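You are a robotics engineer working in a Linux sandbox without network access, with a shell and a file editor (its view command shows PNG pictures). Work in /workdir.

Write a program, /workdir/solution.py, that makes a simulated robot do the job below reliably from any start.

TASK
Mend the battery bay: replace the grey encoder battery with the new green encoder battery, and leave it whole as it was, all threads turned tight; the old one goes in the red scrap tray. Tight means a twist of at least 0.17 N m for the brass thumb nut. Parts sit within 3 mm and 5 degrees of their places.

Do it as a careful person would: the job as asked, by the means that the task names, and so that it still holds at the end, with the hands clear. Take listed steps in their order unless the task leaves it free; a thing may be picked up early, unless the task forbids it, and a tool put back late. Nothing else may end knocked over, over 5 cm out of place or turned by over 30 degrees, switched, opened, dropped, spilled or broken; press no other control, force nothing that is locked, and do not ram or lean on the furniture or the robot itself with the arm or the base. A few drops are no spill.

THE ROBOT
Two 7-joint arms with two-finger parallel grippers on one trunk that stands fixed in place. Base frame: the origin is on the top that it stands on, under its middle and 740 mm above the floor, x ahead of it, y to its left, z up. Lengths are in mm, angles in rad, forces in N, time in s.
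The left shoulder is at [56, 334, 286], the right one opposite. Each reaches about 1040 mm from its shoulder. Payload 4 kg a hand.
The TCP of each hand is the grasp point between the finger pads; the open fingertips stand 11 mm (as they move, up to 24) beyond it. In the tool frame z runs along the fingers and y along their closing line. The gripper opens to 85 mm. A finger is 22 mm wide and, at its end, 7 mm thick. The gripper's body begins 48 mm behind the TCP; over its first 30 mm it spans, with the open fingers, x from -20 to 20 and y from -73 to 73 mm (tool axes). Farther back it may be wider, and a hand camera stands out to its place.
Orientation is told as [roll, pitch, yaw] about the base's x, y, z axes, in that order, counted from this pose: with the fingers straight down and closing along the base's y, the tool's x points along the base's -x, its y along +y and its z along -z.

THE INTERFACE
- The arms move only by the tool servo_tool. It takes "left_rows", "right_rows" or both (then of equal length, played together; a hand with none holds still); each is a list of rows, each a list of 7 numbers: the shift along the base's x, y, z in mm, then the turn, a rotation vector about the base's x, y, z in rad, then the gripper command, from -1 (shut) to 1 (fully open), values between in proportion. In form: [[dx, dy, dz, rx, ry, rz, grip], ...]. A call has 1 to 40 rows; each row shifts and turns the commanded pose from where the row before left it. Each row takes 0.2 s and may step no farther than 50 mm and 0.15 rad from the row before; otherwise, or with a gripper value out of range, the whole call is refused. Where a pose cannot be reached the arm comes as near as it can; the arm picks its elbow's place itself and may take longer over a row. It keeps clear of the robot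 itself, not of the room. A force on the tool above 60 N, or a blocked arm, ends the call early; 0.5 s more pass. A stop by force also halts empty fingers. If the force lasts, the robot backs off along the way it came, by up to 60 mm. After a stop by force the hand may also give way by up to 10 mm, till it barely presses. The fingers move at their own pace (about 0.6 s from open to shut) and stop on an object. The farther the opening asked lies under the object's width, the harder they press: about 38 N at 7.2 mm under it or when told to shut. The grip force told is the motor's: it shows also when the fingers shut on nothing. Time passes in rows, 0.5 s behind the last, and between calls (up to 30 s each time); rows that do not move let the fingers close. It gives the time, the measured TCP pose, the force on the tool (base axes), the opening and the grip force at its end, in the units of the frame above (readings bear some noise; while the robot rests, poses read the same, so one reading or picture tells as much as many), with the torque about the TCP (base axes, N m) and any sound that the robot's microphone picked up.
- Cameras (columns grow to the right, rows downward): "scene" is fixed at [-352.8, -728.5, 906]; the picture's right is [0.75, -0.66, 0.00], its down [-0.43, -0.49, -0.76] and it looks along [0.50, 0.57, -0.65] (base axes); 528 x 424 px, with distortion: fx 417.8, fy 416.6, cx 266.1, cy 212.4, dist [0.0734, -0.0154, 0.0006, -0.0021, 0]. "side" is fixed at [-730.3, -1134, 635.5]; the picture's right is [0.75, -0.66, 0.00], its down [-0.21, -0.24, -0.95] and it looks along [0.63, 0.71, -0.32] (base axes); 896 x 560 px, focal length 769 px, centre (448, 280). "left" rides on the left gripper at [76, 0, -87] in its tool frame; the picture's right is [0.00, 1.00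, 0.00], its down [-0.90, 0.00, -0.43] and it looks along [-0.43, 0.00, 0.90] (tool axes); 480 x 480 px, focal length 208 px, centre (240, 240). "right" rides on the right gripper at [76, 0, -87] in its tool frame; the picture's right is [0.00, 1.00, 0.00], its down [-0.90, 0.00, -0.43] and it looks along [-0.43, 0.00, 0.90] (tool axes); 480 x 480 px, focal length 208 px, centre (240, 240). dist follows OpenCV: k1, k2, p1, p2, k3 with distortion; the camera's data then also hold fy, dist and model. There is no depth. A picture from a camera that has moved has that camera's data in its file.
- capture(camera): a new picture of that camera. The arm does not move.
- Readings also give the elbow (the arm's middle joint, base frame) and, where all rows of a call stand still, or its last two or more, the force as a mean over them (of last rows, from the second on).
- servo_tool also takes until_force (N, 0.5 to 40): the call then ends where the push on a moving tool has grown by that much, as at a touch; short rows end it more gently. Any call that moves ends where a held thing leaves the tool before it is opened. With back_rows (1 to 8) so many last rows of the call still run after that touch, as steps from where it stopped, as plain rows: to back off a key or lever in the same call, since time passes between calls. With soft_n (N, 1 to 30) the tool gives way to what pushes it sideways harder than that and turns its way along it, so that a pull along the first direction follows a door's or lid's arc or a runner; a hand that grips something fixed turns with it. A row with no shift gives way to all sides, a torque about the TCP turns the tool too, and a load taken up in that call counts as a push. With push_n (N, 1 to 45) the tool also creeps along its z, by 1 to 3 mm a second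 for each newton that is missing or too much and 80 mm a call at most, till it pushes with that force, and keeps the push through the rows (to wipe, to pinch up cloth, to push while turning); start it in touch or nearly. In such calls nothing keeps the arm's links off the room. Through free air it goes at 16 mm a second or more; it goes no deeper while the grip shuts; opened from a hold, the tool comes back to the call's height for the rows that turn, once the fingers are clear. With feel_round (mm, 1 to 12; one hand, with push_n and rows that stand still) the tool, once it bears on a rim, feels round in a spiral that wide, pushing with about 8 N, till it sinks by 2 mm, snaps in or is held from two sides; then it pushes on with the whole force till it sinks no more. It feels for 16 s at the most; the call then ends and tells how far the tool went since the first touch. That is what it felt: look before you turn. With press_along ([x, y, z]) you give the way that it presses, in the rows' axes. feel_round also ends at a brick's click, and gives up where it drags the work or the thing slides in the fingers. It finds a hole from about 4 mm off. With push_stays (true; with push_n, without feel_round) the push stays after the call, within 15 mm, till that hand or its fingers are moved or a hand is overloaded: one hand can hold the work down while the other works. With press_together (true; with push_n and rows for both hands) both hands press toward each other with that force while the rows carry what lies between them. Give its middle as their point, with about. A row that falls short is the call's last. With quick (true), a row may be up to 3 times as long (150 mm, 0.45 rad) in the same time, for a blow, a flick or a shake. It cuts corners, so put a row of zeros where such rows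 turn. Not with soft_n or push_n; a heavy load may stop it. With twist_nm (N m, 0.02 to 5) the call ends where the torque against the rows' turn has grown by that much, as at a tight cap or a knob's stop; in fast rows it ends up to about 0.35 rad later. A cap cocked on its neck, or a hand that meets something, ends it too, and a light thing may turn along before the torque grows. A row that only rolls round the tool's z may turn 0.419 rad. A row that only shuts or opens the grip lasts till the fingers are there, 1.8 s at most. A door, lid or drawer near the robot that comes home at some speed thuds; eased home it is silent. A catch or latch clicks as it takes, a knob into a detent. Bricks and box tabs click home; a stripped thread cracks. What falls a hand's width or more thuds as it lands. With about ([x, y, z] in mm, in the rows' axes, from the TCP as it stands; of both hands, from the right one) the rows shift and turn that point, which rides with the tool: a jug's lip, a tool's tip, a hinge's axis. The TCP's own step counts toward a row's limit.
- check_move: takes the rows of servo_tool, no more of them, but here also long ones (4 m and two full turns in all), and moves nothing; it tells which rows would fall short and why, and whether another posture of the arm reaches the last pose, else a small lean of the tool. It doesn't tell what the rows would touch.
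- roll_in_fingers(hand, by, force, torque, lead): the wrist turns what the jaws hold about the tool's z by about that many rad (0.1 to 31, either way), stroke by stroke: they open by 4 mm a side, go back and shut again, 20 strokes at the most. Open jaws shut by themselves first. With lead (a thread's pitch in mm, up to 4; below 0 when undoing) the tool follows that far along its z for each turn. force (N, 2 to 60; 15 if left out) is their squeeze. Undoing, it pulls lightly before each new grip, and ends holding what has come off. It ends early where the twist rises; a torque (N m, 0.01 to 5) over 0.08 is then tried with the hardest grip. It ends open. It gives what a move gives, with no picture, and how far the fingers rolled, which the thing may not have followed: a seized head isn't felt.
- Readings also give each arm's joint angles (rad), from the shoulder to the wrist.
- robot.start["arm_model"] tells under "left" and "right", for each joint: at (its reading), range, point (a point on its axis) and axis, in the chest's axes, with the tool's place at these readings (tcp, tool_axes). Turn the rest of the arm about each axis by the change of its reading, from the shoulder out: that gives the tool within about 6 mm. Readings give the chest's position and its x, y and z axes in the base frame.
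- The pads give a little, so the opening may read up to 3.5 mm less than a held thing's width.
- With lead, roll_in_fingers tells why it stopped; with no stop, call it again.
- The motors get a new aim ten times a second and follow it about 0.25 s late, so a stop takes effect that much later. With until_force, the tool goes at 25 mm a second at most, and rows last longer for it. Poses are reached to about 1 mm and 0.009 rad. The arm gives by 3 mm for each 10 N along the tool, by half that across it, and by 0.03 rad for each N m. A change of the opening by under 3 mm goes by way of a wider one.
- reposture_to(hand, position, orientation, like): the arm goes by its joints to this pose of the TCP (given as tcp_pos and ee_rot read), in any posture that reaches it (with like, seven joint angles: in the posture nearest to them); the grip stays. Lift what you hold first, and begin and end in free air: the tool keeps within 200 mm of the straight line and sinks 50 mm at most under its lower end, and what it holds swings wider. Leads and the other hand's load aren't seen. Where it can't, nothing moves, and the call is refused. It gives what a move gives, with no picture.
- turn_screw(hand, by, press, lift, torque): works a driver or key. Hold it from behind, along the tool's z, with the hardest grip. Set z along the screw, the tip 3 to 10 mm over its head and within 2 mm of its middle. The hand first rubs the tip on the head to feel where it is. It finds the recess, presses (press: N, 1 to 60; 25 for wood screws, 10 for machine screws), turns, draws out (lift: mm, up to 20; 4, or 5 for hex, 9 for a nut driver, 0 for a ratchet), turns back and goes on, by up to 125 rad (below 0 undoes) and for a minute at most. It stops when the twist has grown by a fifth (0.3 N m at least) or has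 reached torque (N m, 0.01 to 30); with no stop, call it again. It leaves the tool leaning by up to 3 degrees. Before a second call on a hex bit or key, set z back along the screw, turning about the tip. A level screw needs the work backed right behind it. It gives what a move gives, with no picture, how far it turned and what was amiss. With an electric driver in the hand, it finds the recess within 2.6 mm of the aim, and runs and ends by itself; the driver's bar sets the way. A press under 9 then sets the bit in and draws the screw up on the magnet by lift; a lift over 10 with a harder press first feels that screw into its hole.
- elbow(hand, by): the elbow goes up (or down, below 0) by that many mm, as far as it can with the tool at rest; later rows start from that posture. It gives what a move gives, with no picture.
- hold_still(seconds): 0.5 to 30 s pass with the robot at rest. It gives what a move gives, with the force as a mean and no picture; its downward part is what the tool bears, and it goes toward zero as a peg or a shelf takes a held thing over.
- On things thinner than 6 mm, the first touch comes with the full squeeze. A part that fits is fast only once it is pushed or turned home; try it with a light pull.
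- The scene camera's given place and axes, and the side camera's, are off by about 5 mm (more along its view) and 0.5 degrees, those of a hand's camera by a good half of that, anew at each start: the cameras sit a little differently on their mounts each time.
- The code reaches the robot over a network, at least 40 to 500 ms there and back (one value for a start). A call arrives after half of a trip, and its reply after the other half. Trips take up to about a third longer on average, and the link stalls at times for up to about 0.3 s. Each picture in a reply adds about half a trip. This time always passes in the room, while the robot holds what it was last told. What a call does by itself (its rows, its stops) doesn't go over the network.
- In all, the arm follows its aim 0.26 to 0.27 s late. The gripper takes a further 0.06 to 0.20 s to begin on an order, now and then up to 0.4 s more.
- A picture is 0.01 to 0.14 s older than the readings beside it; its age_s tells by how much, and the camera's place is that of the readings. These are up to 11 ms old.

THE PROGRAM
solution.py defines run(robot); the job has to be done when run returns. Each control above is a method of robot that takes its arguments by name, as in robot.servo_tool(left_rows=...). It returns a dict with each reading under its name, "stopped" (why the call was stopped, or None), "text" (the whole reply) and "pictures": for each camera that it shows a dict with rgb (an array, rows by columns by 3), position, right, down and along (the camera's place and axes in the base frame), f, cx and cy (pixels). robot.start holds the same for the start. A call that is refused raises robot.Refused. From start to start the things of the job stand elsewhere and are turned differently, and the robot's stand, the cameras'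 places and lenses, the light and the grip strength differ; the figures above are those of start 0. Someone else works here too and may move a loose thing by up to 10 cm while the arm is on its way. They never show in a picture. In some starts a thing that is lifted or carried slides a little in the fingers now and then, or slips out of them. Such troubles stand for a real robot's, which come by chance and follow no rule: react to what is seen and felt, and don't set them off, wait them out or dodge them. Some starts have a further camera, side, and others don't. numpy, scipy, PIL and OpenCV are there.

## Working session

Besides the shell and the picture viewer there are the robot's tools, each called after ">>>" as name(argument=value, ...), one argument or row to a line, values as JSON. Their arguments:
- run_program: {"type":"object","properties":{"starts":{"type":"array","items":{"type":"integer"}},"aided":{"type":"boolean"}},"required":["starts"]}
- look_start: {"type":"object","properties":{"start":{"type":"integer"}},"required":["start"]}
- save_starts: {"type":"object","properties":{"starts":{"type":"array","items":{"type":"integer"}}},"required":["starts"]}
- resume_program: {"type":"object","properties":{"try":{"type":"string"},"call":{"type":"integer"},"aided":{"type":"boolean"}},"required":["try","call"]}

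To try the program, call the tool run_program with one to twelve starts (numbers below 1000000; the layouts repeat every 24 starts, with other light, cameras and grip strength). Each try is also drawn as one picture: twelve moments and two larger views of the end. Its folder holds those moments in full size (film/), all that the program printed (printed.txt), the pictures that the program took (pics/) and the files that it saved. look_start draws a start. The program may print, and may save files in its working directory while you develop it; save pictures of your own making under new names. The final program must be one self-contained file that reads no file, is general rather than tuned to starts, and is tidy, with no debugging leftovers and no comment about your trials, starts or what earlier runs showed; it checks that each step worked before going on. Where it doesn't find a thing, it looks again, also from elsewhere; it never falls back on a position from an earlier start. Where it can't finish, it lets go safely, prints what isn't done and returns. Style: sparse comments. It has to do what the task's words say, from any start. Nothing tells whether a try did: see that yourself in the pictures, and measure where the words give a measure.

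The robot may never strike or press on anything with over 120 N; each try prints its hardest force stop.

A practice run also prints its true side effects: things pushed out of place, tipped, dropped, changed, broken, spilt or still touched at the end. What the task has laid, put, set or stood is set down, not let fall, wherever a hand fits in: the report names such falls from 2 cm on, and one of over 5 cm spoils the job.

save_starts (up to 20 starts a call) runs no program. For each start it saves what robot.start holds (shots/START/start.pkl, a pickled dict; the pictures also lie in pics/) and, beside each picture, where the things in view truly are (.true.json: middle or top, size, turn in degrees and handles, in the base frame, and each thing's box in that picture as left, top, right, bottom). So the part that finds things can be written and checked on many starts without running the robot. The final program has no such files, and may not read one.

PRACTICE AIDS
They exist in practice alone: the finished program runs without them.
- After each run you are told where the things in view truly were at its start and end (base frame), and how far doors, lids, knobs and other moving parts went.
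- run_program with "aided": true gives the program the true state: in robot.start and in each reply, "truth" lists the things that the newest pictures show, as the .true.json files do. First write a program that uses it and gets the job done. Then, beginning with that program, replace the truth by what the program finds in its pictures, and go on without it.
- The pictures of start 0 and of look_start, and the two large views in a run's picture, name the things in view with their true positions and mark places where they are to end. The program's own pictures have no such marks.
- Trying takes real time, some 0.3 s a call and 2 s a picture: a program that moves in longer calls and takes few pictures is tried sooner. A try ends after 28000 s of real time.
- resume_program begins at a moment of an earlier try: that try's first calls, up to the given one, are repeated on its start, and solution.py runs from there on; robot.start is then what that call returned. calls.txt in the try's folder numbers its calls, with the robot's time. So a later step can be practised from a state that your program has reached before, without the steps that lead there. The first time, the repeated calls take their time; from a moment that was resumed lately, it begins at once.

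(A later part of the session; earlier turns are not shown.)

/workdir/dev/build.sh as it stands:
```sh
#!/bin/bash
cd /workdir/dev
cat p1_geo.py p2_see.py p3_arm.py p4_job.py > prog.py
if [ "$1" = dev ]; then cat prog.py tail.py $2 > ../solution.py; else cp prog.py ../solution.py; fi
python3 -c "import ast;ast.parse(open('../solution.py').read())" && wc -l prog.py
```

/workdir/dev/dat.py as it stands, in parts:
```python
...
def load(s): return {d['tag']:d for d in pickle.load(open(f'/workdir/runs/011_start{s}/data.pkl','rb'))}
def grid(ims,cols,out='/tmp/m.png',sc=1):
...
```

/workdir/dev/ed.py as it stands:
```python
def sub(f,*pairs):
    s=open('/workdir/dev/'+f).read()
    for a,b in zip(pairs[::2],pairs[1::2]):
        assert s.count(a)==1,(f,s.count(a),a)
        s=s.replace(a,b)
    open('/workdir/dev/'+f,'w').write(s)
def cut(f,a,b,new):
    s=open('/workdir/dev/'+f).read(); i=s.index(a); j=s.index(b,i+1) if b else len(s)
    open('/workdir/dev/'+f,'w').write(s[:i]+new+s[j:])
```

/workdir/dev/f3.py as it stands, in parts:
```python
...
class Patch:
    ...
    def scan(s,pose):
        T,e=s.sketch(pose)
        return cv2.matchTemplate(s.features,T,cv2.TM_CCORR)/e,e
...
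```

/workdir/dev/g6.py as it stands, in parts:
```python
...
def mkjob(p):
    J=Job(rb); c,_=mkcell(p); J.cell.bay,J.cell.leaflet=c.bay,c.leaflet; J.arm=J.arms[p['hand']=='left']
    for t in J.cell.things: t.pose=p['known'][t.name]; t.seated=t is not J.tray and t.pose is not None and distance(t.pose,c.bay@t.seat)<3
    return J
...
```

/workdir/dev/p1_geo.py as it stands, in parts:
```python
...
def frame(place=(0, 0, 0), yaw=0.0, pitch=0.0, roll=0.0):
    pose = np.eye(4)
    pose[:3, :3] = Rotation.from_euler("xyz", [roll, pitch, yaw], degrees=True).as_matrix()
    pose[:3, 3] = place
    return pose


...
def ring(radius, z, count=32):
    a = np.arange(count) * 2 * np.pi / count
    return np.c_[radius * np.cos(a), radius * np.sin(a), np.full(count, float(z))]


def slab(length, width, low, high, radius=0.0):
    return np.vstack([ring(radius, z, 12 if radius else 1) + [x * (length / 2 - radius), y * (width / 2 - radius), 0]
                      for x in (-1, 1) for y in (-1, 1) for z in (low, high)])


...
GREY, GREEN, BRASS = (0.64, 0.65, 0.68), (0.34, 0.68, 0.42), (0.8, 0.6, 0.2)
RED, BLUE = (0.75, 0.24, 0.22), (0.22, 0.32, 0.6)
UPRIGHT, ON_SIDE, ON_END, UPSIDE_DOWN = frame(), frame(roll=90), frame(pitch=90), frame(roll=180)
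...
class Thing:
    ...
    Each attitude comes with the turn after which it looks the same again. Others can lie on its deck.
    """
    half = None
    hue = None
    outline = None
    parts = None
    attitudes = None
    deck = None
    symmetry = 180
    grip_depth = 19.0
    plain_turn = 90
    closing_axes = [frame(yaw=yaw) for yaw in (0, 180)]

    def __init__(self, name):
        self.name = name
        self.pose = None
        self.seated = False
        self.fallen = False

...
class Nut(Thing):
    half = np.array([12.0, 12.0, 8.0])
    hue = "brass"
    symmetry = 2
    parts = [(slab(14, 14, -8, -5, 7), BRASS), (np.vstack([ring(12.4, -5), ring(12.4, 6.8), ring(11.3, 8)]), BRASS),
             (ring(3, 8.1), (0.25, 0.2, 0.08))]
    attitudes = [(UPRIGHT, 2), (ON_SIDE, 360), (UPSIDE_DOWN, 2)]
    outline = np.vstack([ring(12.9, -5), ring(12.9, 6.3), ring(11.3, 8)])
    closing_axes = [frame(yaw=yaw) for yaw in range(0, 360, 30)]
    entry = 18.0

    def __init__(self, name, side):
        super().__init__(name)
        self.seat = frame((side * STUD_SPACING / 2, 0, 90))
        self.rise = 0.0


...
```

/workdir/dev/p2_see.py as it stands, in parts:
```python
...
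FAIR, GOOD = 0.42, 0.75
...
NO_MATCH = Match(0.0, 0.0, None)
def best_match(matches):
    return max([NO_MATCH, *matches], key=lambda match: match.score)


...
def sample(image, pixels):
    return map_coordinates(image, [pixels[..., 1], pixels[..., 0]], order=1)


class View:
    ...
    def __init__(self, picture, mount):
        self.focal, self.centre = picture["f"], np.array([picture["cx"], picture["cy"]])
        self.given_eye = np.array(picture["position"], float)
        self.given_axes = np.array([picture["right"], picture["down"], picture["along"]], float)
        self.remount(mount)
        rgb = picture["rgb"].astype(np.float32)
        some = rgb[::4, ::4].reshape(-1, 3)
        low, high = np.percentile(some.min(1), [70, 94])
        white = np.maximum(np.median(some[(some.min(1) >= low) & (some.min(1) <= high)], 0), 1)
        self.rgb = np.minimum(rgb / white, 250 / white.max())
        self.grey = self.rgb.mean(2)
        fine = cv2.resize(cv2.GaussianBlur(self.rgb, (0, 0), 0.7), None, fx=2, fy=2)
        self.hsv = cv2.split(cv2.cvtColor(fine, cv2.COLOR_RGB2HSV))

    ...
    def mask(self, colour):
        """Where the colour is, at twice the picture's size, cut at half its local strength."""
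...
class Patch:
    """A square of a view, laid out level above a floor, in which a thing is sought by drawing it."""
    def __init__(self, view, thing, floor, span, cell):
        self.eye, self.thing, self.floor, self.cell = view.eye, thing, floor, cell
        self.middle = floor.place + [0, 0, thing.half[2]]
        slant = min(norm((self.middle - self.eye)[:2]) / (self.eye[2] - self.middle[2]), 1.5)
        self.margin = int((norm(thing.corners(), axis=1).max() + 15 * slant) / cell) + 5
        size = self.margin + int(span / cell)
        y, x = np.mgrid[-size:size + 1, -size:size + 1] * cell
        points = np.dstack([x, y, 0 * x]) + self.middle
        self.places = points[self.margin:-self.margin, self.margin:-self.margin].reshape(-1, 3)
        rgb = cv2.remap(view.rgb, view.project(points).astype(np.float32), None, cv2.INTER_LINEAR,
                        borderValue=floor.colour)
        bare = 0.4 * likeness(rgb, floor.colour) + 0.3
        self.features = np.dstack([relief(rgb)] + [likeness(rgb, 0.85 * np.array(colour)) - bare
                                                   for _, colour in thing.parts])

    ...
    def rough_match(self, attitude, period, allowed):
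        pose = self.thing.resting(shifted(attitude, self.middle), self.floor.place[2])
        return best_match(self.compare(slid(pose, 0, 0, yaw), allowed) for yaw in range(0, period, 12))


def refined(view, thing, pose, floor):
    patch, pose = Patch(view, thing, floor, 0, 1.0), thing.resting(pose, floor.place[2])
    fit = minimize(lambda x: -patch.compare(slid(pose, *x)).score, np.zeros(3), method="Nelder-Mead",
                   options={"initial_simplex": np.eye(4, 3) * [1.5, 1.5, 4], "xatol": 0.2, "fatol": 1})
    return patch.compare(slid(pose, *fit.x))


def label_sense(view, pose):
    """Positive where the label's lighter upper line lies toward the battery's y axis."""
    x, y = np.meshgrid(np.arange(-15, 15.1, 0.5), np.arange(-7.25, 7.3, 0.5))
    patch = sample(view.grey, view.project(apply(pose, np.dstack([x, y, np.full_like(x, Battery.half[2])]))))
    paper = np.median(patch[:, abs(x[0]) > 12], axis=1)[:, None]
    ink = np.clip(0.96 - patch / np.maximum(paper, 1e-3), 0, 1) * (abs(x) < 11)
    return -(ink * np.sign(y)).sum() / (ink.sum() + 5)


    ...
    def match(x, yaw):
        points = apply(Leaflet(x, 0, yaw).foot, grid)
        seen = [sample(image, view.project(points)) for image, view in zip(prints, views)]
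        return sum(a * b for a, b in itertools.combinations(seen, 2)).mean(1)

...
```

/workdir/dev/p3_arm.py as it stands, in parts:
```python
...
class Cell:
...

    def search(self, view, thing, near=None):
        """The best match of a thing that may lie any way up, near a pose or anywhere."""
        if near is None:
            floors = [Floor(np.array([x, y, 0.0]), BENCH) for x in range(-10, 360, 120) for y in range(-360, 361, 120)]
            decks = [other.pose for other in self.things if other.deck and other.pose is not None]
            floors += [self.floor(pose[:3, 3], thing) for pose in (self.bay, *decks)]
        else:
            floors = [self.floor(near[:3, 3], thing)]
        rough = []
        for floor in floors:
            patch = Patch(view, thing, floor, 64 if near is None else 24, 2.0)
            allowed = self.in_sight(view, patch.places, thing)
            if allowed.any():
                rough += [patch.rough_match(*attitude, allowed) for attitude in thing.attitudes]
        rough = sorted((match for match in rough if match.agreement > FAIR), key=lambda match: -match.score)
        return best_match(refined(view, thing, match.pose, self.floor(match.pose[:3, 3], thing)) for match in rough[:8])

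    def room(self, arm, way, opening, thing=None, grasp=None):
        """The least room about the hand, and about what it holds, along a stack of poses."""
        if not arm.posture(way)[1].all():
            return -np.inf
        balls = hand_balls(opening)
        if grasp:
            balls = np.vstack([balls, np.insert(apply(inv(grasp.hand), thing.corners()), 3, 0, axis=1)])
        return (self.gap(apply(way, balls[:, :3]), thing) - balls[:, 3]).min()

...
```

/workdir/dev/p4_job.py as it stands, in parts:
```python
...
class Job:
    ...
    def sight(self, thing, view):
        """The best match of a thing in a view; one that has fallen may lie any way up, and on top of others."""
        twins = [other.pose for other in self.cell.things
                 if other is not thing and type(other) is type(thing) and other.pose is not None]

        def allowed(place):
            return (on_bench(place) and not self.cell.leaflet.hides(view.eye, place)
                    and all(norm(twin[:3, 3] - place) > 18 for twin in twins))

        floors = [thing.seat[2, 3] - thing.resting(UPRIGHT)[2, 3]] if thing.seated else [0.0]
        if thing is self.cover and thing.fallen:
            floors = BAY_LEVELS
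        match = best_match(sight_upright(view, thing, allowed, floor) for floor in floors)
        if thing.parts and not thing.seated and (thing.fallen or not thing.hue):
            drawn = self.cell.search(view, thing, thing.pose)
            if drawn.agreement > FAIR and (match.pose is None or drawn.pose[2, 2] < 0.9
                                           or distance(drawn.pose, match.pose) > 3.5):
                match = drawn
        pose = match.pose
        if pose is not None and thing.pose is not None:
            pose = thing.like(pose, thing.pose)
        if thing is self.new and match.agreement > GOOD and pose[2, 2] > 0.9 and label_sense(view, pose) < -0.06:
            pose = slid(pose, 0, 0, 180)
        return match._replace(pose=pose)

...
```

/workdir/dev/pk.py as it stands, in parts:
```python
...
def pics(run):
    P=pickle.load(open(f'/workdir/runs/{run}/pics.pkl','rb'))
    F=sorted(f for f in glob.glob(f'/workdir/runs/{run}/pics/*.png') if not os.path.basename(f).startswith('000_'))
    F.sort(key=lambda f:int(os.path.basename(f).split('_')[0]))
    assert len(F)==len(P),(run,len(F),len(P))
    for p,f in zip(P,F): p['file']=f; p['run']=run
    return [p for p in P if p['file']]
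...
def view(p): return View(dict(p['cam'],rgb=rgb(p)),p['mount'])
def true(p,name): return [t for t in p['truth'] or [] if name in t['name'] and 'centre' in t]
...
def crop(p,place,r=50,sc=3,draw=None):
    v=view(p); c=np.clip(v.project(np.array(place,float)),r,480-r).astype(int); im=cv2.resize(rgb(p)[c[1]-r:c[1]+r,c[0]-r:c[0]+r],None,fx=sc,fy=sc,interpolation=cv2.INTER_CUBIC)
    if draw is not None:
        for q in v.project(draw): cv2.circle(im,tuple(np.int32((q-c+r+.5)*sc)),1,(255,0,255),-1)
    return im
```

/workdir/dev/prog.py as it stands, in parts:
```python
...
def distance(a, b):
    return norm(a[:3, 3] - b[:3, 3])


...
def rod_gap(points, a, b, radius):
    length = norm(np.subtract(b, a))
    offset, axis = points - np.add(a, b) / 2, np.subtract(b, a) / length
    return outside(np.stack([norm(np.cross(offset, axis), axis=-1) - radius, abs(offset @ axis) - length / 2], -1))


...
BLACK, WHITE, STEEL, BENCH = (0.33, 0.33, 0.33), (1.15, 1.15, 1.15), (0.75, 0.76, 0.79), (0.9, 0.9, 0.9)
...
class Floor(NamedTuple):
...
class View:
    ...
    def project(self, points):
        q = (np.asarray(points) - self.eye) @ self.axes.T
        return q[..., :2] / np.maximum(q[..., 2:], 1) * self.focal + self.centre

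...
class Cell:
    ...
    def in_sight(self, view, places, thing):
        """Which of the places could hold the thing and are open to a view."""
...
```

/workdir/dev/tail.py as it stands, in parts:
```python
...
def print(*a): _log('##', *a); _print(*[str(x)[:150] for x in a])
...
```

```bash
cd /workdir/dev; cat pk.py; echo ------; cat g1.py; echo ------; cat g6.py; echo ------; cat s3.py; echo -----; cat ed.py; cat lg.sh; ls /workdir; ls /workdir/* -d; nproc
```

```text
import pickle,glob,sys,os,cv2,types
from prog import *
from dat import grid
def pics(run):
    P=pickle.load(open(f'/workdir/runs/{run}/pics.pkl','rb'))
    F=sorted(f for f in glob.glob(f'/workdir/runs/{run}/pics/*.png') if not os.path.basename(f).startswith('000_'))
    F.sort(key=lambda f:int(os.path.basename(f).split('_')[0]))
    assert len(F)==len(P),(run,len(F),len(P))
    for p,f in zip(P,F): p['file']=f; p['run']=run
    return [p for p in P if p['file']]
def rgb(p): return cv2.imread(p['file'])[:,:,::-1].copy()
def view(p): return View(dict(p['cam'],rgb=rgb(p)),p['mount'])
def true(p,name): return [t for t in p['truth'] or [] if name in t['name'] and 'centre' in t]
def pic(run,n): return [p for p in pics(run) if p['n']==n][0]
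def crop(p,place,r=50,sc=3,draw=None):
    v=view(p); c=np.clip(v.project(np.array(place,float)),r,480-r).astype(int); im=cv2.resize(rgb(p)[c[1]-r:c[1]+r,c[0]-r:c[0]+r],None,fx=sc,fy=sc,interpolation=cv2.INTER_CUBIC)
    if draw is not None:
        for q in v.project(draw): cv2.circle(im,tuple(np.int32((q-c+r+.5)*sc)),1,(255,0,255),-1)
    return im
------
from pk import *
import time,collections
NM={'grey battery':'grey enc','green battery':'green enc','right thumb nut':'thumb','cover':'battery cover','scrap tray':'scrap'}
class A:
    def __init__(s,y): s.shoulder=np.array([56,y,286.])
def mkcell(p):
    T=[Nut("right thumb nut", 1), Nut("left thumb nut", -1),Cover('cover'),Battery('grey battery',GREY),Battery('green battery',GREEN),Tray('scrap tray')]
    c=Cell([A(334),A(-334)],T); c.bay=p['bay']; L=Leaflet(0,0,0); L.foot=p['leaflet']; L.pose=L.foot@frame((L.half[0],0,L.half[2])); c.leaflet=L
    for t in T: t.pose=p['known'][t.name] if t.name!=p['load'] else None
    return c,{t.name:t for t in T}
def tpose(name,t):
    c=np.array(t['centre'],float)
    if name=='cover': c[2]+=2.5
    return c
def att(t):
    return 0 if t['tilt']<45 else 3 if t['tilt']>135 else 1 if t['foot_top_z'][1]-t['foot_top_z'][0]<40 else 2
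def patt(pose):
    k=int(abs(pose[2,:3]).argmax()); return [2,1,0 if pose[2,2]>0 else 3][k]
RUNS=['012_start4','012_start7','012_start18','014_start3','014_start13','014_start9','014_start14']+[f'013_start{s}' for s in (0,1,2,3,5,6,8,10,11,21)]
def cases(name,runs=RUNS,per=2,far=330):
    for run in runs:
        seen=[]
        for p in pics(run):
            if p['bay'] is None or p['leaflet'] is None: continue
            for t in true(p,NM[name]):
                if t['tilt'] is None: continue
                c=tpose(name,t)
                if c[2]>(70 if "batt" in name else 40) or c[2]<0: continue
                key=tuple((c/10).round())
                if seen.count(key)>=per or norm(np.array(p['cam']['position'])-c)>far: continue
                cell,T=mkcell(p); th=T[name]
                if 'nut' in name:
                    o=T['left thumb nut']
                    if o.pose is not None and norm(o.pose[:3,3]-c)<15: th=o
                v=view(p)
                if not cell.in_sight(v,c[None],th)[0]: continue
                seen.append(key); yield p,v,cell,th,t,c
if __name__=='__main__':
  for name in [n for n in NM if any(a in n for a in sys.argv[1:])]:
    R=[];ims=[]
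    for p,v,cell,th,t,c in cases(name):
        t0=time.time(); m=cell.search(v,th,th.attitudes,c+[5,-6,0]); dt=time.time()-t0
        if m.pose is None: print('NONE',p['run'],p['n']); ims.append(crop(p,c,60,1.5)); continue
        e=m.pose[:3,3]-c; dy=(heading(m.pose)-t['yaw']+90)%180-90 if att(t)==0 and 'nut' not in name else 0
        R.append([m.agreement,m.score,e[0],e[1],dy,dt])
        if patt(m.pose)!=att(t) or norm(e[:2])>2.8 or abs(dy)>3 or m.agreement<.45:
            print(' ',p['run'],p['n'],att(t),patt(m.pose),f'{m.agreement:.2f}',e.round(1),round(dy,1)); ims.append(crop(p,c,60,1.5,apply(m.pose,th.corners())))
    R=np.array(R); print(name,len(R),'agree',np.percentile(R[:,0],[0,10,50]).round(2),'score',np.percentile(R[:,1],[0,10,50]).round(0),'rms',np.sqrt((R[:,2:5]**2).mean(0)).round(2),'t',R[:,5].mean().round(2))
    if ims: grid(ims[:32],8,f'/tmp/m_{name.split()[0]}.png')
------
from g1 import *
import types
st=pickle.load(open('/workdir/shots/0/start.pkl','rb')); rb=types.SimpleNamespace(start=st,Refused=KeyError)
def mkjob(p):
    J=Job(rb); c,_=mkcell(p); J.cell.bay,J.cell.leaflet=c.bay,c.leaflet; J.arm=J.arms[p['hand']=='left']
    for t in J.cell.things: t.pose=p['known'][t.name]; t.seated=t is not J.tray and t.pose is not None and distance(t.pose,c.bay@t.seat)<3
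    return J
if __name__=='__main__':
  for run in ['012_start4','012_start7','012_start18']:
    for p in pics(run):
        if 'leave' in p['where'] or p['where']=='scrap/look':
            J=mkjob(p); t=J.cover if 'cover' in p['where'] else J.new if 'fit' in p['where'] else J.old; m=J.sight(t,view(p)); print(run,t.name,round(m.agreement,2),round(distance(m.pose,t.pose),1),round(angle(m.pose,t.pose),1),J.scrapped(J.old))
------
from pk import *
G={0:[],1:[],2:[]}
for run in ['014_start3','014_start13','014_start9','014_start14','012_start7','012_start18']:
    for p in pics(run):
        for t in true(p,'thumb'):
            c=np.array(t['centre'],float)
            if 40<c[2]<110 or c[2]<0 or p['bay'] is None: continue
            e=np.array(p['cam']['position']); 
            if norm(e-c)>275: continue
            v=view(p); q=v.project(c)
            if not (30<q[0]<450 and 30<q[1]<(290 if c[2]>100 else 255)): continue
            r=int(19*208/norm(e-c)); im=cv2.resize(crop(p,c,r,1),(150,150),interpolation=cv2.INTER_CUBIC); cv2.putText(im,f"{run[9:]}:{p['n']} d{norm(e-c):.0f}",(2,12),0,.4,(255,0,0)); G[round(t['tilt']/90)].append(im)
print({k:len(v) for k,v in G.items()})
pick=lambda L,n:([L[int(i)] for i in np.linspace(0,len(L)-1,n)] if len(L)>n else L+[L[0]*0]*(n-len(L)))
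grid(pick(G[0],20)+pick(G[2],20)+pick(G[1],20),10)
-----
def sub(f,*pairs):
    s=open('/workdir/dev/'+f).read()
    for a,b in zip(pairs[::2],pairs[1::2]):
        assert s.count(a)==1,(f,s.count(a),a)
        s=s.replace(a,b)
    open('/workdir/dev/'+f,'w').write(s)
def cut(f,a,b,new):
    s=open('/workdir/dev/'+f).read(); i=s.index(a); j=s.index(b,i+1) if b else len(s)
    open('/workdir/dev/'+f,'w').write(s[:i]+new+s[j:])
#!/bin/bash
# lg.sh run from to : log lines by call number
awk -v a=$2 -v b=$3 '{ if ($1 ~ /^[0-9]+$/) n=$1; if (n>=a && n<=b) print }' /workdir/runs/$1/log.txt | sed 's/the force on the tool chang.*/TOUCH/; s/ (left hand)//; s/ (right hand)//; s/fetch_upright\///; s/fetch\///' | cut -c1-${4:-200}
__pycache__
dev
pics
runs
shots
solution.py
start0
/workdir/__pycache__
/workdir/dev
/workdir/pics
/workdir/runs
/workdir/shots
/workdir/solution.py
/workdir/start0
2
```

```bash
cd /workdir/dev; cat > n1.py <<'EOF'
from g6 import *
RUNS=['014_start3','014_start13','014_start9','014_start14','012_start7','012_start18','015_start3','015_start9','015_start13','015_start1']
def nutcases(far=330):
    for run in RUNS:
        for p in pics(run):
            if p['bay'] is None or p['leaflet'] is None: continue
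            for t in true(p,'thumb'):
                c=np.array(t['centre'],float)
                if c[2]>40 or c[2]<0 or t['tilt'] is None or norm(np.array(p['cam']['position'])-c)>far: continue
                yield p,t,c
if __name__=='__main__':
    seen=collections.Counter()
    for p,t,c in nutcases():
        k=(p['run'],tuple(c.round()),round(t['tilt']/90))
        if not seen[k] and k[2]: print(k,{a:b for a,b in t.items() if a not in('name',)})
        seen[k]+=1
    print(seen)
EOF
python3 n1.py | cut -c1-700
```

```text
('014_start3', (np.float64(148.0), np.float64(-151.0), np.float64(12.0)), 1) {'centre': [148.0, -151.0, 12.0], 'size': [25.0, 25.0, 16.0], 'yaw': -120.0, 'tilt': 90, 'foot_top_z': [-5.0, 28.0]}
('014_start3', (np.float64(142.0), np.float64(-155.0), np.float64(12.0)), 1) {'centre': [142.0, -155.0, 12.0], 'size': [25.0, 25.0, 16.0], 'yaw': -150.0, 'tilt': 90, 'foot_top_z': [-5.0, 28.0]}
('014_start3', (np.float64(143.0), np.float64(-153.0), np.float64(12.0)), 1) {'centre': [143.0, -153.0, 12.0], 'size': [25.0, 25.0, 16.0], 'yaw': -120.0, 'tilt': 90, 'foot_top_z': [-5.0, 28.0]}
('014_start3', (np.float64(135.0), np.float64(-157.0), np.float64(12.0)), 1) {'centre': [135.0, -157.0, 12.0], 'size': [25.0, 25.0, 16.0], 'yaw': -151.0, 'tilt': 90, 'foot_top_z': [-5.0, 28.0]}
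('014_start3', (np.float64(135.0), np.float64(-156.0), np.float64(12.0)), 1) {'centre': [135.0, -156.0, 12.0], 'size': [25.0, 25.0, 16.0], 'yaw': -120.0, 'tilt': 90, 'foot_top_z': [-5.0, 28.0]}
('014_start3', (np.float64(136.0), np.float64(-156.0), np.float64(12.0)), 1) {'centre': [136.0, -156.0, 12.0], 'size': [25.0, 25.0, 16.0], 'yaw': -120.0, 'tilt': 90, 'foot_top_z': [-5.0, 28.0]}
('014_start3', (np.float64(137.0), np.float64(-156.0), np.float64(12.0)), 1) {'centre': [137.0, -156.0, 12.0], 'size': [25.0, 25.0, 16.0], 'yaw': -120.0, 'tilt': 90, 'foot_top_z': [-5.0, 28.0]}
('014_start3', (np.float64(138.0), np.float64(-157.0), np.float64(12.0)), 1) {'centre': [138.0, -157.0, 12.0], 'size': [25.0, 25.0, 16.0], 'yaw': -120.0, 'tilt': 90, 'foot_top_z': [-5.0, 28.0]}
('014_start13', (np.float64(244.0), np.float64(-200.0), np.float64(8.0)), 2) {'centre': [244.0, -200.0, 8.0], 'size': [25.0, 25.0, 16.0], 'yaw': -51.0, 'tilt': 180, 'foot_top_z': [0.0, 16.0]}
('014_start13', (np.float64(116.0), np.float64(-115.0), np.float64(12.0)), 1) {'centre': [116.0, -115.0, 12.0], 'size': [25.0, 25.0, 16.0], 'yaw': 119.0, 'tilt': 90, 'foot_top_z': [-5.0, 28.0]}
('014_start9', (np.float64(207.0), np.float64(-66.0), np.float64(12.0)), 1) {'centre': [207.0, -66.0, 12.0], 'size': [25.0, 25.0, 16.0], 'yaw': 85.0, 'tilt': 90, 'foot_top_z': [-5.0, 28.0]}
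('014_start9', (np.float64(32.0), np.float64(-330.0), np.float64(12.0)), 1) {'centre': [32.0, -330.0, 12.0], 'size': [25.0, 25.0, 16.0], 'yaw': 55.0, 'tilt': 90, 'foot_top_z': [-5.0, 28.0]}
('014_start14', (np.float64(51.0), np.float64(-218.0), np.float64(12.0)), 1) {'centre': [51.0, -218.0, 12.0], 'size': [25.0, 25.0, 16.0], 'yaw': -110.0, 'tilt': 90, 'foot_top_z': [-5.0, 28.0]}
('014_start14', (np.float64(173.0), np.float64(-216.0), np.float64(8.0)), 2) {'centre': [173.0, -216.0, 8.0], 'size': [25.0, 25.0, 16.0], 'yaw': -8.0, 'tilt': 180, 'foot_top_z': [0.0, 16.0]}
('014_start14', (np.float64(211.0), np.float64(-328.0), np.float64(12.0)), 1) {'centre': [211.0, -328.0, 12.0], 'size': [25.0, 25.0, 16.0], 'yaw': 58.0, 'tilt': 90, 'foot_top_z': [-5.0, 28.0]}
('014_start14', (np.float64(148.0), np.float64(-119.0), np.float64(8.0)), 2) {'centre': [148.0, -119.0, 8.0], 'size': [25.0, 25.0, 16.0], 'yaw': 49.0, 'tilt': 180, 'foot_top_z': [0.0, 16.0]}
('014_start14', (np.float64(65.0), np.float64(-256.0), np.float64(11.0)), 1) {'centre': [65.0, -256.0, 11.0], 'size': [25.0, 25.0, 16.0], 'yaw': 121.0, 'tilt': 50, 'foot_top_z': [-7.0, 29.0]}
Counter({('014_start3', (np.float64(106.0), np.float64(-272.0), np.float64(8.0)), 0): 95, ('014_start9', (np.float64(32.0), np.float64(-330.0), np.float64(12.0)), 1): 43, ('014_start9', (np.float64(207.0), np.float64(-66.0), np.float64(12.0)), 1): 41, ('014_start3', (np.float64(148.0), np.float64(-151.0), np.float64(12.0)), 1): 40, ('014_start13', (np.float64(244.0), np.float64(-200.0), np.float64(8.0)), 2): 30, ('015_start3', (np.float64(116.0), np.float64(-190.0), np.float64(8.0)), 0): 25, ('015_start13', (np.float64(81.0), np.float64(-143.0), np.float64(8.0)), 0): 24, ('012_start18', (np.float64(54.0), np.float64(-113.0), np.float64(8.0)),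 0): 23, ('015_start13', (np.float64(35.0), np.flo
```

```bash
cd /workdir/dev; cat > n2.py <<'EOF'
from n1 import *
G={1:[],2:[]}
seen=collections.Counter()
for p,t,c in nutcases(230):
    a=round(t['tilt']/90)
    if not a: continue
    v=view(p); q=v.project(c); e=np.array(p['cam']['position'])
    if not (30<q[0]<450 and 30<q[1]<255): continue
    k=(p['run'],tuple(c.round()),tuple((e/15).round()))
    seen[k]+=1
    if seen[k]>1: continue
    r=int(19*208/norm(e-c)); im=cv2.resize(crop(p,c,r,1),(200,200),interpolation=cv2.INTER_CUBIC); cv2.putText(im,f"{p['run'][9:]}:{p['n']} d{norm(e-c):.0f}",(2,12),0,.4,(255,0,0)); G[a].append((norm(e-c),im))
print({k:len(v) for k,v in G.items()})
L=[i for _,i in sorted(G[1],key=lambda x:x[0])[:18]]+[i for _,i in sorted(G[2],key=lambda x:x[0])[:6]]
grid(L,6)
EOF
python3 n2.py
```

```text
{1: 34, 2: 8}
```

View /tmp/m.png

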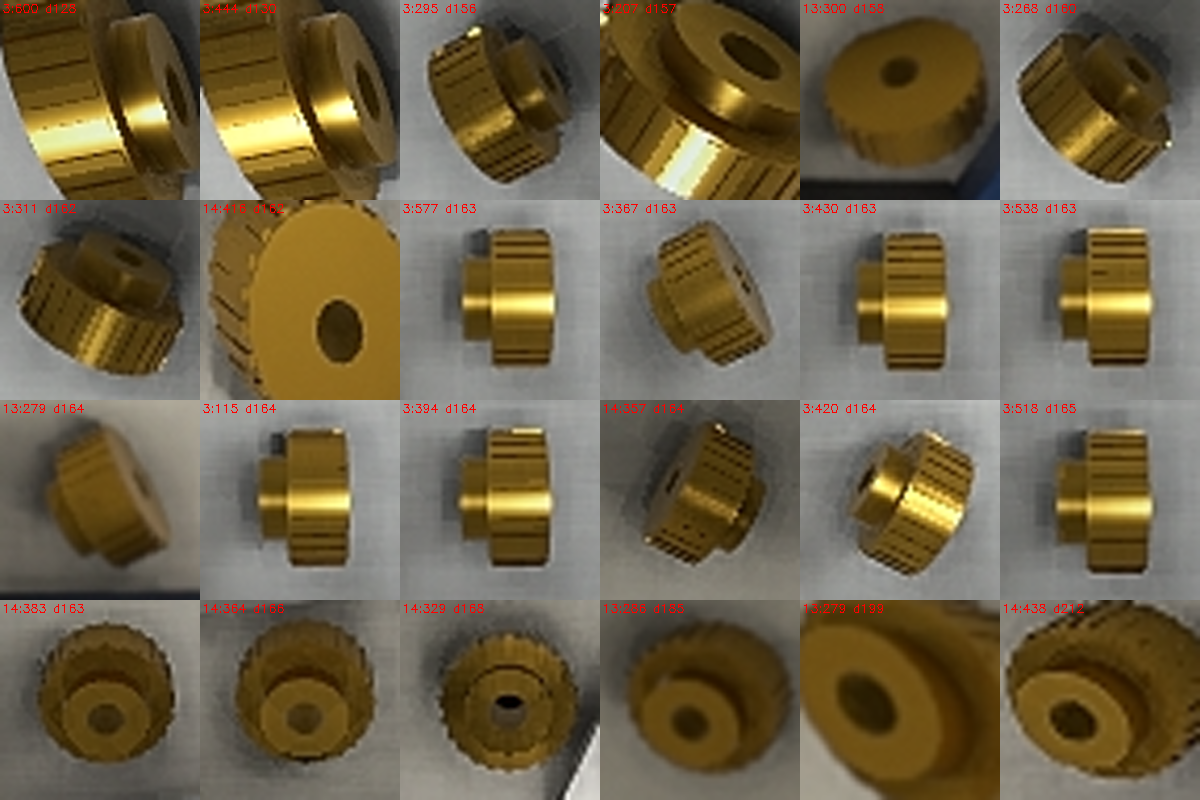

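```bash
cd /workdir/dev; python3 - <<'EOF'
from ed import *
sub('p1_geo.py','''    parts = [(slab(14, 14, -8, -5, 7), BRASS), (np.vstack([ring(12.4, -5), ring(12.4, 6.8), ring(11.3, 8)]), BRASS),
             (ring(3, 8.1), (0.25, 0.2, 0.08))]
''','''    parts = [(ring(3, -8.1), DULL_BRASS), (np.vstack([ring(7.5, -8), ring(7.5, -3)]), BRASS),
             (np.vstack([ring(12.5, -3), ring(12.5, 7), ring(11.5, 8)]), BRASS), (ring(3, 8.1), DULL_BRASS)]
''','RED, BLUE = (0.75, 0.24, 0.22), (0.22, 0.32, 0.6)','RED, BLUE, DULL_BRASS = (0.75, 0.24, 0.22), (0.22, 0.32, 0.6), (0.45, 0.34, 0.12)')
EOF
./build.sh dev
cat > n3.py <<'EOF'
from n1 import *
def ds(per=1,far=300):
    seen=collections.Counter(); D=[]
    for p,t,c in nutcases(far):
        a=round(t['tilt']/90)
        if abs(t['tilt']-90*a)>10: continue
        e=np.array(p['cam']['position'])
        k=(p['run'],tuple(c.round()),tuple((e/(25 if a else 70)).round()))
        if seen[k]>=per: continue
        J=mkjob(p); v=view(p)
        o=[n for n in J.nuts if not n.seated]
        if not o: continue
        n=min(o,key=lambda n:15 if n.pose is None else norm(n.pose[:3,3]-c))
        for x in J.cell.things:
            if x.name==p['load']: x.pose=None
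        if not J.cell.in_sight(v,c[None],n)[0]: continue
        seen[k]+=1
        D.append((p,t,c,J.nuts.index(n)))
    return D
def prep(d):
    p,t,c,i=d; J=mkjob(p)
    for x in J.cell.things:
        if x.name==p['load']: x.pose=None
    n=J.nuts[i]; n.fallen=True; n.seated=False; n.pose=frame(c+[3,-3,0]); return J,view(p),n
if __name__=='__main__':
    if not os.path.exists('/tmp/nut.pkl'): pickle.dump(ds(),open('/tmp/nut.pkl','wb'))
    D=pickle.load(open('/tmp/nut.pkl','rb')); C=np.zeros((3,4),int); ims=[]; E=[]; ax=collections.defaultdict(list); t0=time.time()
    for d in D:
        p,t,c,i=d; J,v,n=prep(d)
        if 'dense' in sys.argv: n.pose=None
        m=J.sight(n,v); a=round(t['tilt']/90); b=3 if m.pose is None else int(round(1-m.pose[2,2])); C[a,b]+=1
        e=norm((m.pose[:3,3]-c)[:2]) if b<3 else 99
        if a==b: E.append((a,e,m.agreement))
        if a==b==1: ax[(p['run'][4:],tuple(int(x) for x in c[:2]))].append(int(np.degrees(np.arctan2(m.pose[1,2],m.pose[0,2]))))
        if a!=b or e>3:
            im=cv2.resize(crop(p,c,30,1),(150,150),interpolation=cv2.INTER_CUBIC); cv2.putText(im,f"{p['run'][9:]}:{p['n']} {a}>{b} {m.agreement:.2f} e{e:.0f}",(2,12),0,.4,(255,0,0)); ims.append(im)
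    print(C, f'{(time.time()-t0)/len(D):.2f}s'); E=np.array(E)
    for a in range(3): print(a,'err',np.percentile(E[E[:,0]==a,1],[50,90,100]).round(1),'agree',np.percentile(E[E[:,0]==a,2],[0,10,50]).round(2))
    for k,v in ax.items(): print(k,v)
    if ims: grid(ims[:32],8)
EOF
python3 n3.py
```

```text
1416 prog.py
[[112  24   1   0]
 [  0  59   0   0]
 [  0   0  23   0]] 0.71s
0 err [ 0.8  1.5 17.8] agree [0.73 0.91 0.96]
1 err [1.5 2.3 3.8] agree [0.73 0.9  0.99]
2 err [2.1 3.1 3.6] agree [1.02 1.06 1.11]
('start3', (148, -151)) [149, 149, 155, 149, 148, 150, 148, 146, 149, 150, 149, 150, 146, 148, 148, 147]
('start3', (142, -155)) [120, 121, 123]
('start3', (143, -153)) [151, 150, 148, 148]
('start3', (135, -157)) [119, 119, 119]
('start3', (135, -156)) [151, 152]
('start3', (136, -156)) [147, 147, 151, 152]
('start3', (137, -156)) [148, 153]
('start3', (138, -157)) [149, 152, 148, 145]
('start13', (116, -115)) [-148, -156, -150, -151, -149]
('start14', (51, -218)) [156, 159, 160, 161, 160, 158, 159, 157, 160, 159]
('start14', (211, -328)) [-36, -39, -31, -32, -35, -32]
```

View /tmp/m.png

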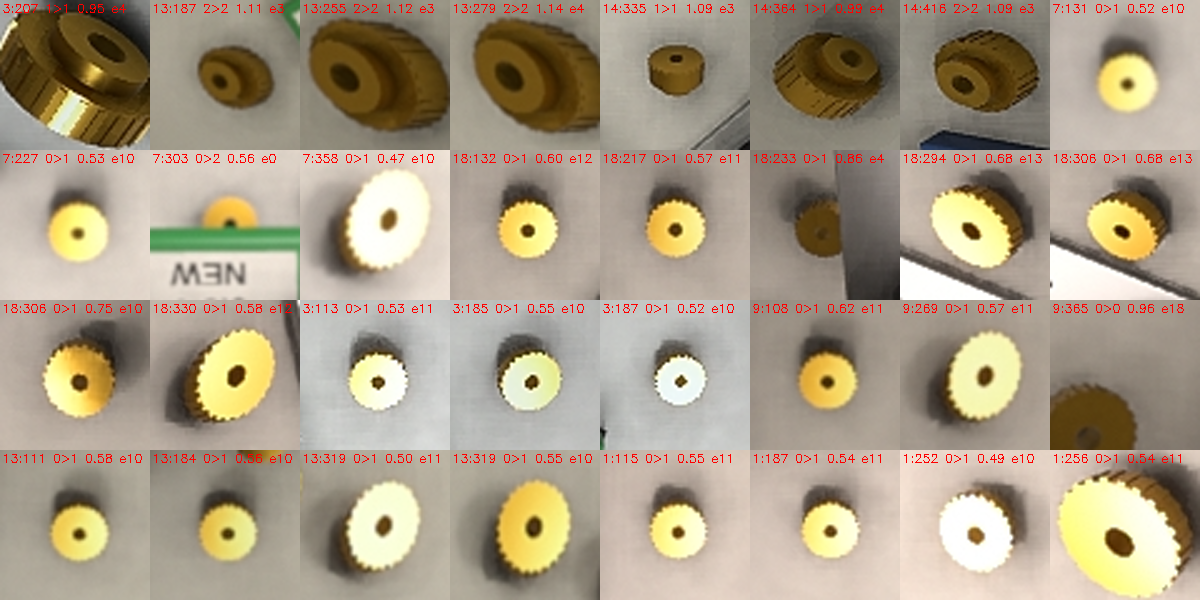

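```bash
cd /workdir/dev; python3 - <<'EOF'
from ed import *
sub('p2_see.py','''        self.grey = self.rgb.mean(2)
''','''        self.grey, self.glare = self.rgb.mean(2), rgb[..., :1] > min(1.15 * white[0], 248)
''','''        rgb = cv2.remap(view.rgb, view.project(points).astype(np.float32), None, cv2.INTER_LINEAR,
                        borderValue=floor.colour)
''','''        rgb = np.where(view.glare & (thing.hue == "brass"), np.float32(BRASS), view.rgb)
        rgb = cv2.remap(rgb, view.project(points).astype(np.float32), None, cv2.INTER_LINEAR, borderValue=floor.colour)
''')
sub('p3_arm.py','''        rough = []
        for floor in floors:
            patch = Patch(view, thing, floor, 64 if near is None else 24, 2.0)
            allowed = self.in_sight(view, patch.places, thing)
''','''        rough = []
        tinted = thing.hue and cv2.dilate(view.mask(thing.hue), np.ones((61, 61), np.uint8))
        for floor in floors:
            patch = Patch(view, thing, floor, 64 if near is None else 24, 2.0)
            allowed = self.in_sight(view, patch.places, thing)
            if thing.hue:
                allowed &= sample(tinted, 2 * view.project(patch.places)) > 0
''','''        return best_match(refined(view, thing, match.pose, self.floor(match.pose[:3, 3], thing)) for match in rough[:8])
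''','''        fine = [refined(view, thing, match.pose, self.floor(match.pose[:3, 3], thing)) for match in rough[:8]]
        return best_match(match for match in fine if self.in_sight(view, match.pose[None, :3, 3], thing)[0])
''')
sub('p4_job.py','''                    and all(norm(twin[:3, 3] - place) > 18 for twin in twins))
''','''                    and all(rod_gap(twin[:3, 3], place, view.eye, 0) > 18 for twin in twins))
''')
EOF
./build.sh dev; python3 n3.py
```

```text
1420 prog.py
[[130   4   3   0]
 [  0  59   0   0]
 [  0   0  23   0]] 0.79s
0 err [ 0.9  1.6 17.8] agree [0.43 0.84 0.95]
1 err [1.4 2.2 3.8] agree [0.73 0.9  1.02]
2 err [2.1 3.1 3.6] agree [1.02 1.06 1.11]
('start3', (148, -151)) [149, 148, 154, 150, 151, 148, 149, 146, 149, 149, 148, 150, 147, 149, 148, 147]
('start3', (142, -155)) [120, 121, 122]
('start3', (143, -153)) [149, 151, 148, 148]
('start3', (135, -157)) [119, 119, 118]
('start3', (135, -156)) [150, 150]
('start3', (136, -156)) [148, 148, 149, 151]
('start3', (137, -156)) [148, 153]
('start3', (138, -157)) [149, 150, 146, 148]
('start13', (116, -115)) [-148, -156, -150, -151, -149]
('start14', (51, -218)) [154, 159, 161, -73, 158, 158, 156, 155, 160, 159]
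('start14', (211, -328)) [-34, -40, -31, -32, -35, -31]
```

View /tmp/m.png

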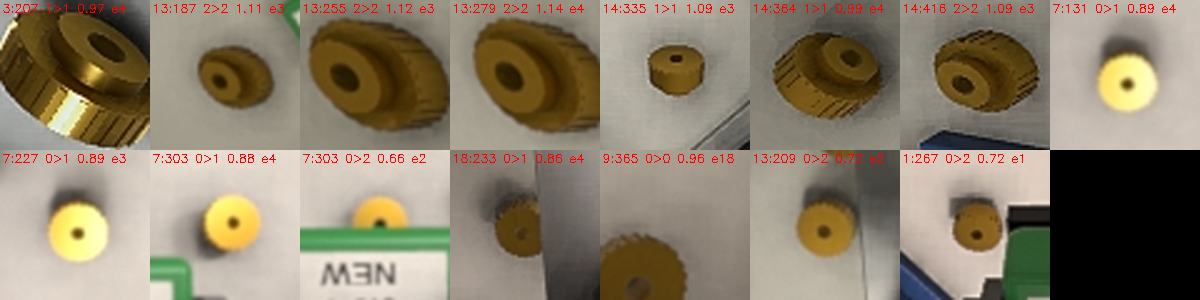

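```bash
cd /workdir/dev; python3 - <<'EOF'
from ed import *
sub('p4_job.py','''            if drawn.agreement > FAIR and (match.pose is None or drawn.pose[2, 2] < 0.9
                                           or distance(drawn.pose, match.pose) > 3.5):
                match = drawn
''','''            match = drawn if overrules(drawn, match) else match
''')
sub('p2_see.py','''def label_sense(''','''def overrules(drawn, outlined):
    """An outline gives the finer pose, but only a drawing tells which way up a thing lies, and on what."""
    if drawn.agreement < FAIR or outlined.pose is None:
        return drawn.agreement >= FAIR
    if drawn.pose[2, 2] > 0.9:
        return distance(drawn.pose, outlined.pose) > 3.5
    return drawn.pose[2, 2] < -0.9 or drawn.agreement > outlined.agreement


def label_sense(''')
EOF
./build.sh dev; python3 n3.py & python3 n3.py dense > /tmp/d.txt; wait; cat /tmp/d.txt
```

```text
1427 prog.py
[[131   3   3   0]
 [  2  57   0   0]
 [  0   0  23   0]] 0.79s
0 err [ 0.9  1.6 17.8] agree [0.43 0.84 0.95]
1 err [1.4 2.2 3.8] agree [0.73 0.91 1.02]
2 err [2.1 3.1 3.6] agree [1.02 1.06 1.11]
('start3', (148, -151)) [149, 148, 154, 150, 151, 148, 149, 146, 149, 149, 148, 150, 147, 149, 148, 147]
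('start3', (142, -155)) [120, 121, 122]
('start3', (143, -153)) [149, 151, 148, 148]
('start3', (135, -157)) [119, 119, 118]
('start3', (135, -156)) [150, 150]
('start3', (136, -156)) [148, 148, 149, 151]
('start3', (137, -156)) [148, 153]
('start3', (138, -157)) [149, 150, 146, 148]
('start13', (116, -115)) [-148, -156, -150, -151, -149]
('start14', (51, -218)) [154, 159, 161, 158, 156, 155, 160, 159]
('start14', (211, -328)) [-34, -40, -31, -32, -35, -31]
Still running in the background as job /tmp/bash_jobs.1000/5898d490fcca (pid 4836).
```

```bash
cat /tmp/d.txt | head -7
```

```text
[[131   3   3   0]
 [  5  52   2   0]
 [  0   0  23   0]] 2.65s
0 err [ 0.9  1.6 17.8] agree [0.43 0.84 0.95]
1 err [1.1 2.2 3.5] agree [0.74 0.88 1.  ]
2 err [2.1 3.2 3.6] agree [1.02 1.06 1.11]
('start3', (148, -151)) [149, 150, 153, -75, -76, 145, -62, 146, 149, 148, -37, -57, 148, 148, 147]
```

View /tmp/m.png

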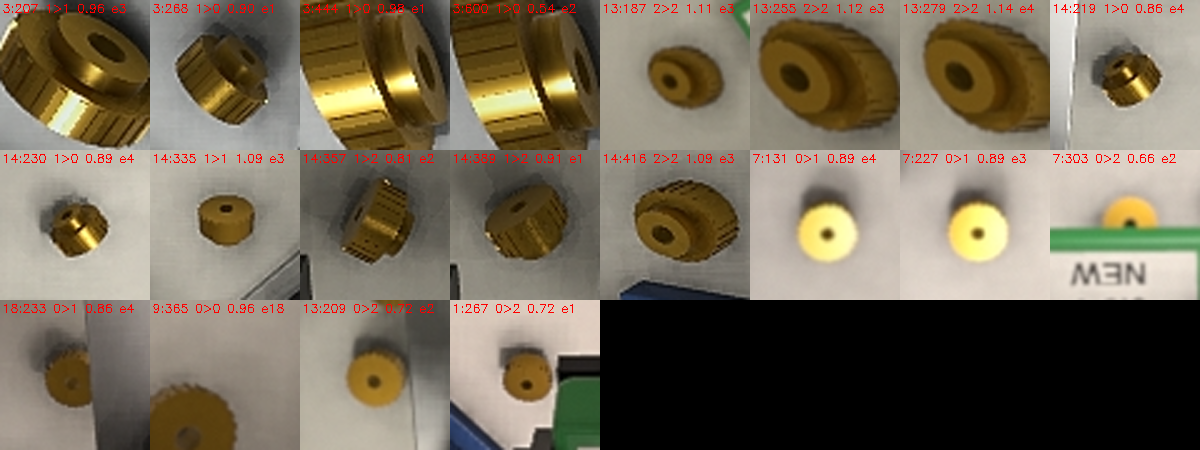

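```bash
cd /workdir/dev; python3 - <<'EOF'
from ed import *
cut('p2_see.py','def overrules(','def label_sense(','')
sub('p4_job.py','''            match = drawn if overrules(drawn, match) else match
''','''            if drawn.agreement > FAIR and (match.pose is None or drawn.pose[2, 2] < 0.9
                                           or distance(drawn.pose, match.pose) > 3.5):
                match = drawn
''','drawn = self.cell.search(view, thing, thing.pose)','drawn = self.cell.search(view, thing)')
cut('p3_arm.py','    def search(','    def room(','''    def scan(self, view, thing, floors, span, cell):
        """The best match of a thing that may lie any way up within a span of one of the floors' places."""
        rough = []
        tinted = thing.hue and cv2.dilate(view.mask(thing.hue), np.ones((61, 61), np.uint8))
        for floor in floors:
            patch = Patch(view, thing, floor, span, cell)
            allowed = self.in_sight(view, patch.places, thing)
            if thing.hue:
                allowed &= sample(tinted, 2 * view.project(patch.places)) > 0
            if allowed.any():
                rough += [patch.rough_match(*attitude, allowed) for attitude in thing.attitudes]
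        rough = sorted((match for match in rough if match.agreement > FAIR), key=lambda match: -match.score)
        fine = [refined(view, thing, match.pose, self.floor(match.pose[:3, 3], thing)) for match in rough[:8]]
        return best_match(match for match in fine if self.in_sight(view, match.pose[None, :3, 3], thing)[0])

    def search(self, view, thing):
        """Scan a view for a thing closely about its place, and first all over if that is not known."""
        near = thing.pose
        if near is None:
            floors = [Floor(np.array([x, y, 0.0]), BENCH) for x in range(-10, 360, 120) for y in range(-360, 361, 120)]
            decks = [other.pose for other in self.things if other.deck and other.pose is not None]
            floors += [self.floor(pose[:3, 3], thing) for pose in (self.bay, *decks)]
            near = self.scan(view, thing, floors, 64, 2.0).pose
        if near is None:
            return NO_MATCH
        return self.scan(view, thing, [self.floor(near[:3, 3], thing)], 24, thing.half[0] / 13)

''')
EOF
./build.sh dev; export OMP_NUM_THREADS=1 OPENBLAS_NUM_THREADS=1; time timeout 560 python3 n3.py
```

```text
1426 prog.pyTraceback (most recent call last):
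  File "/workdir/dev/n3.py", line 31, in <module>
    m=J.sight(n,v); a=round(t['tilt']/90); b=3 if m.pose is None else int(round(1-m.pose[2,2])); C[a,b]+=1
  File "/workdir/dev/prog.py", line 1102, in sight
    drawn = self.cell.search(view, thing)
  File "/workdir/dev/prog.py", line 877, in search
    return self.scan(view, thing, [self.floor(near[:3, 3], thing)], 24, thing.half[0] / 13)
           ~~~~~~~~~^^^^^^^^^^^^^^^^^^^^^^^^^^^^^^^^^^^^^^^^^^^^^^^^^^^^^^^^^^^^^^^^^^^^^^^
  File "/workdir/dev/prog.py", line 862, in scan
    rough += [patch.rough_match(*attitude, allowed) for attitude in thing.attitudes]
              ~~~~~~~~~~~~~~~~~^^^^^^^^^^^^^^^^^^^^
  File "/workdir/dev/prog.py", line 572, in rough_match
    return best_match(self.compare(slid(pose, 0, 0, yaw), allowed) for yaw in range(0, period, 12))
  File "/workdir/dev/prog.py", line 359, in best_match
    return max([NO_MATCH, *matches], key=lambda match: match.score)
               ^^^^^^^^^^^^^^^^^^^^
  File "/workdir/dev/prog.py", line 572, in <genexpr>
    return best_match(self.compare(slid(pose, 0, 0, yaw), allowed) for yaw in range(0, period, 12))
                      ~~~~~~~~~~~~^^^^^^^^^^^^^^^^^^^^^^^^^^^^^^^^
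  File "/workdir/dev/prog.py", line 566, in compare
    found = cv2.matchTemplate(self.features, np.dstack([edges, areas]), cv2.TM_CCORR).ravel() * allowed
            ~~~~~~~~~~~~~~~~~^^^^^^^^^^^^^^^^^^^^^^^^^^^^^^^^^^^^^^^^^^^^^^^^^^^^^^^^
cv2.error: OpenCV(4.12.0) /io/opencv/modules/imgproc/src/templmatch.cpp:1168: error: (-215:Assertion failed) (depth == CV_8U || depth == CV_32F) && type == _templ.type() && _img.dims() <= 2 in function 'matchTemplate'


real	0m0.546s
user	0m0.472s
sys	0m0.061s
```

View /tmp/m.png

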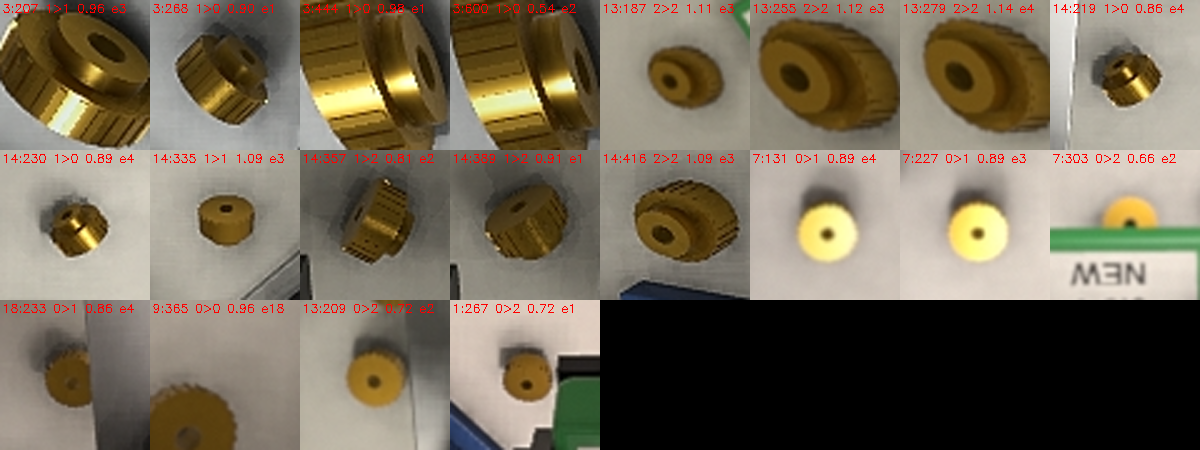

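```bash
cd /workdir/dev; python3 - <<'EOF'
from ed import *
sub('p3_arm.py','24, thing.half[0] / 13)','24, thing.grain)')
sub('p1_geo.py','''    symmetry = 180
''','''    symmetry = 180
    grain = 2.0
''','''    symmetry = 2
''','''    symmetry = 2
    grain = 1.0
''')
EOF
./build.sh dev; export OMP_NUM_THREADS=1 OPENBLAS_NUM_THREADS=1; time timeout 560 python3 n3.py
```

```text
1428 prog.py
[[129   6   2   0]
 [  0  59   0   0]
 [  0   0  23   0]] 0.92s
0 err [ 0.9  1.6 17.8] agree [0.43 0.83 0.95]
1 err [1.3 2.4 3.7] agree [0.74 0.9  1.02]
2 err [2.1 3.1 3.6] agree [1.02 1.06 1.11]
('start3', (148, -151)) [149, 149, 155, 150, 152, 148, 146, 147, 149, 149, 148, 150, 147, 148, 148, 149]
('start3', (142, -155)) [120, 120, 122]
('start3', (143, -153)) [150, 151, 148, 148]
('start3', (135, -157)) [119, 119, 118]
('start3', (135, -156)) [151, 150]
('start3', (136, -156)) [148, 148, 148, 151]
('start3', (137, -156)) [149, 153]
('start3', (138, -157)) [149, 151, 145, 148]
('start13', (116, -115)) [-148, -145, -149, -149, -149]
('start14', (51, -218)) [156, 159, 161, 153, 158, 157, 158, 153, 160, 162]
('start14', (211, -328)) [-32, -37, -32, -30, -36, -34]
real	3m22.659s
user	3m19.286s
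sys	0m0.776s
```

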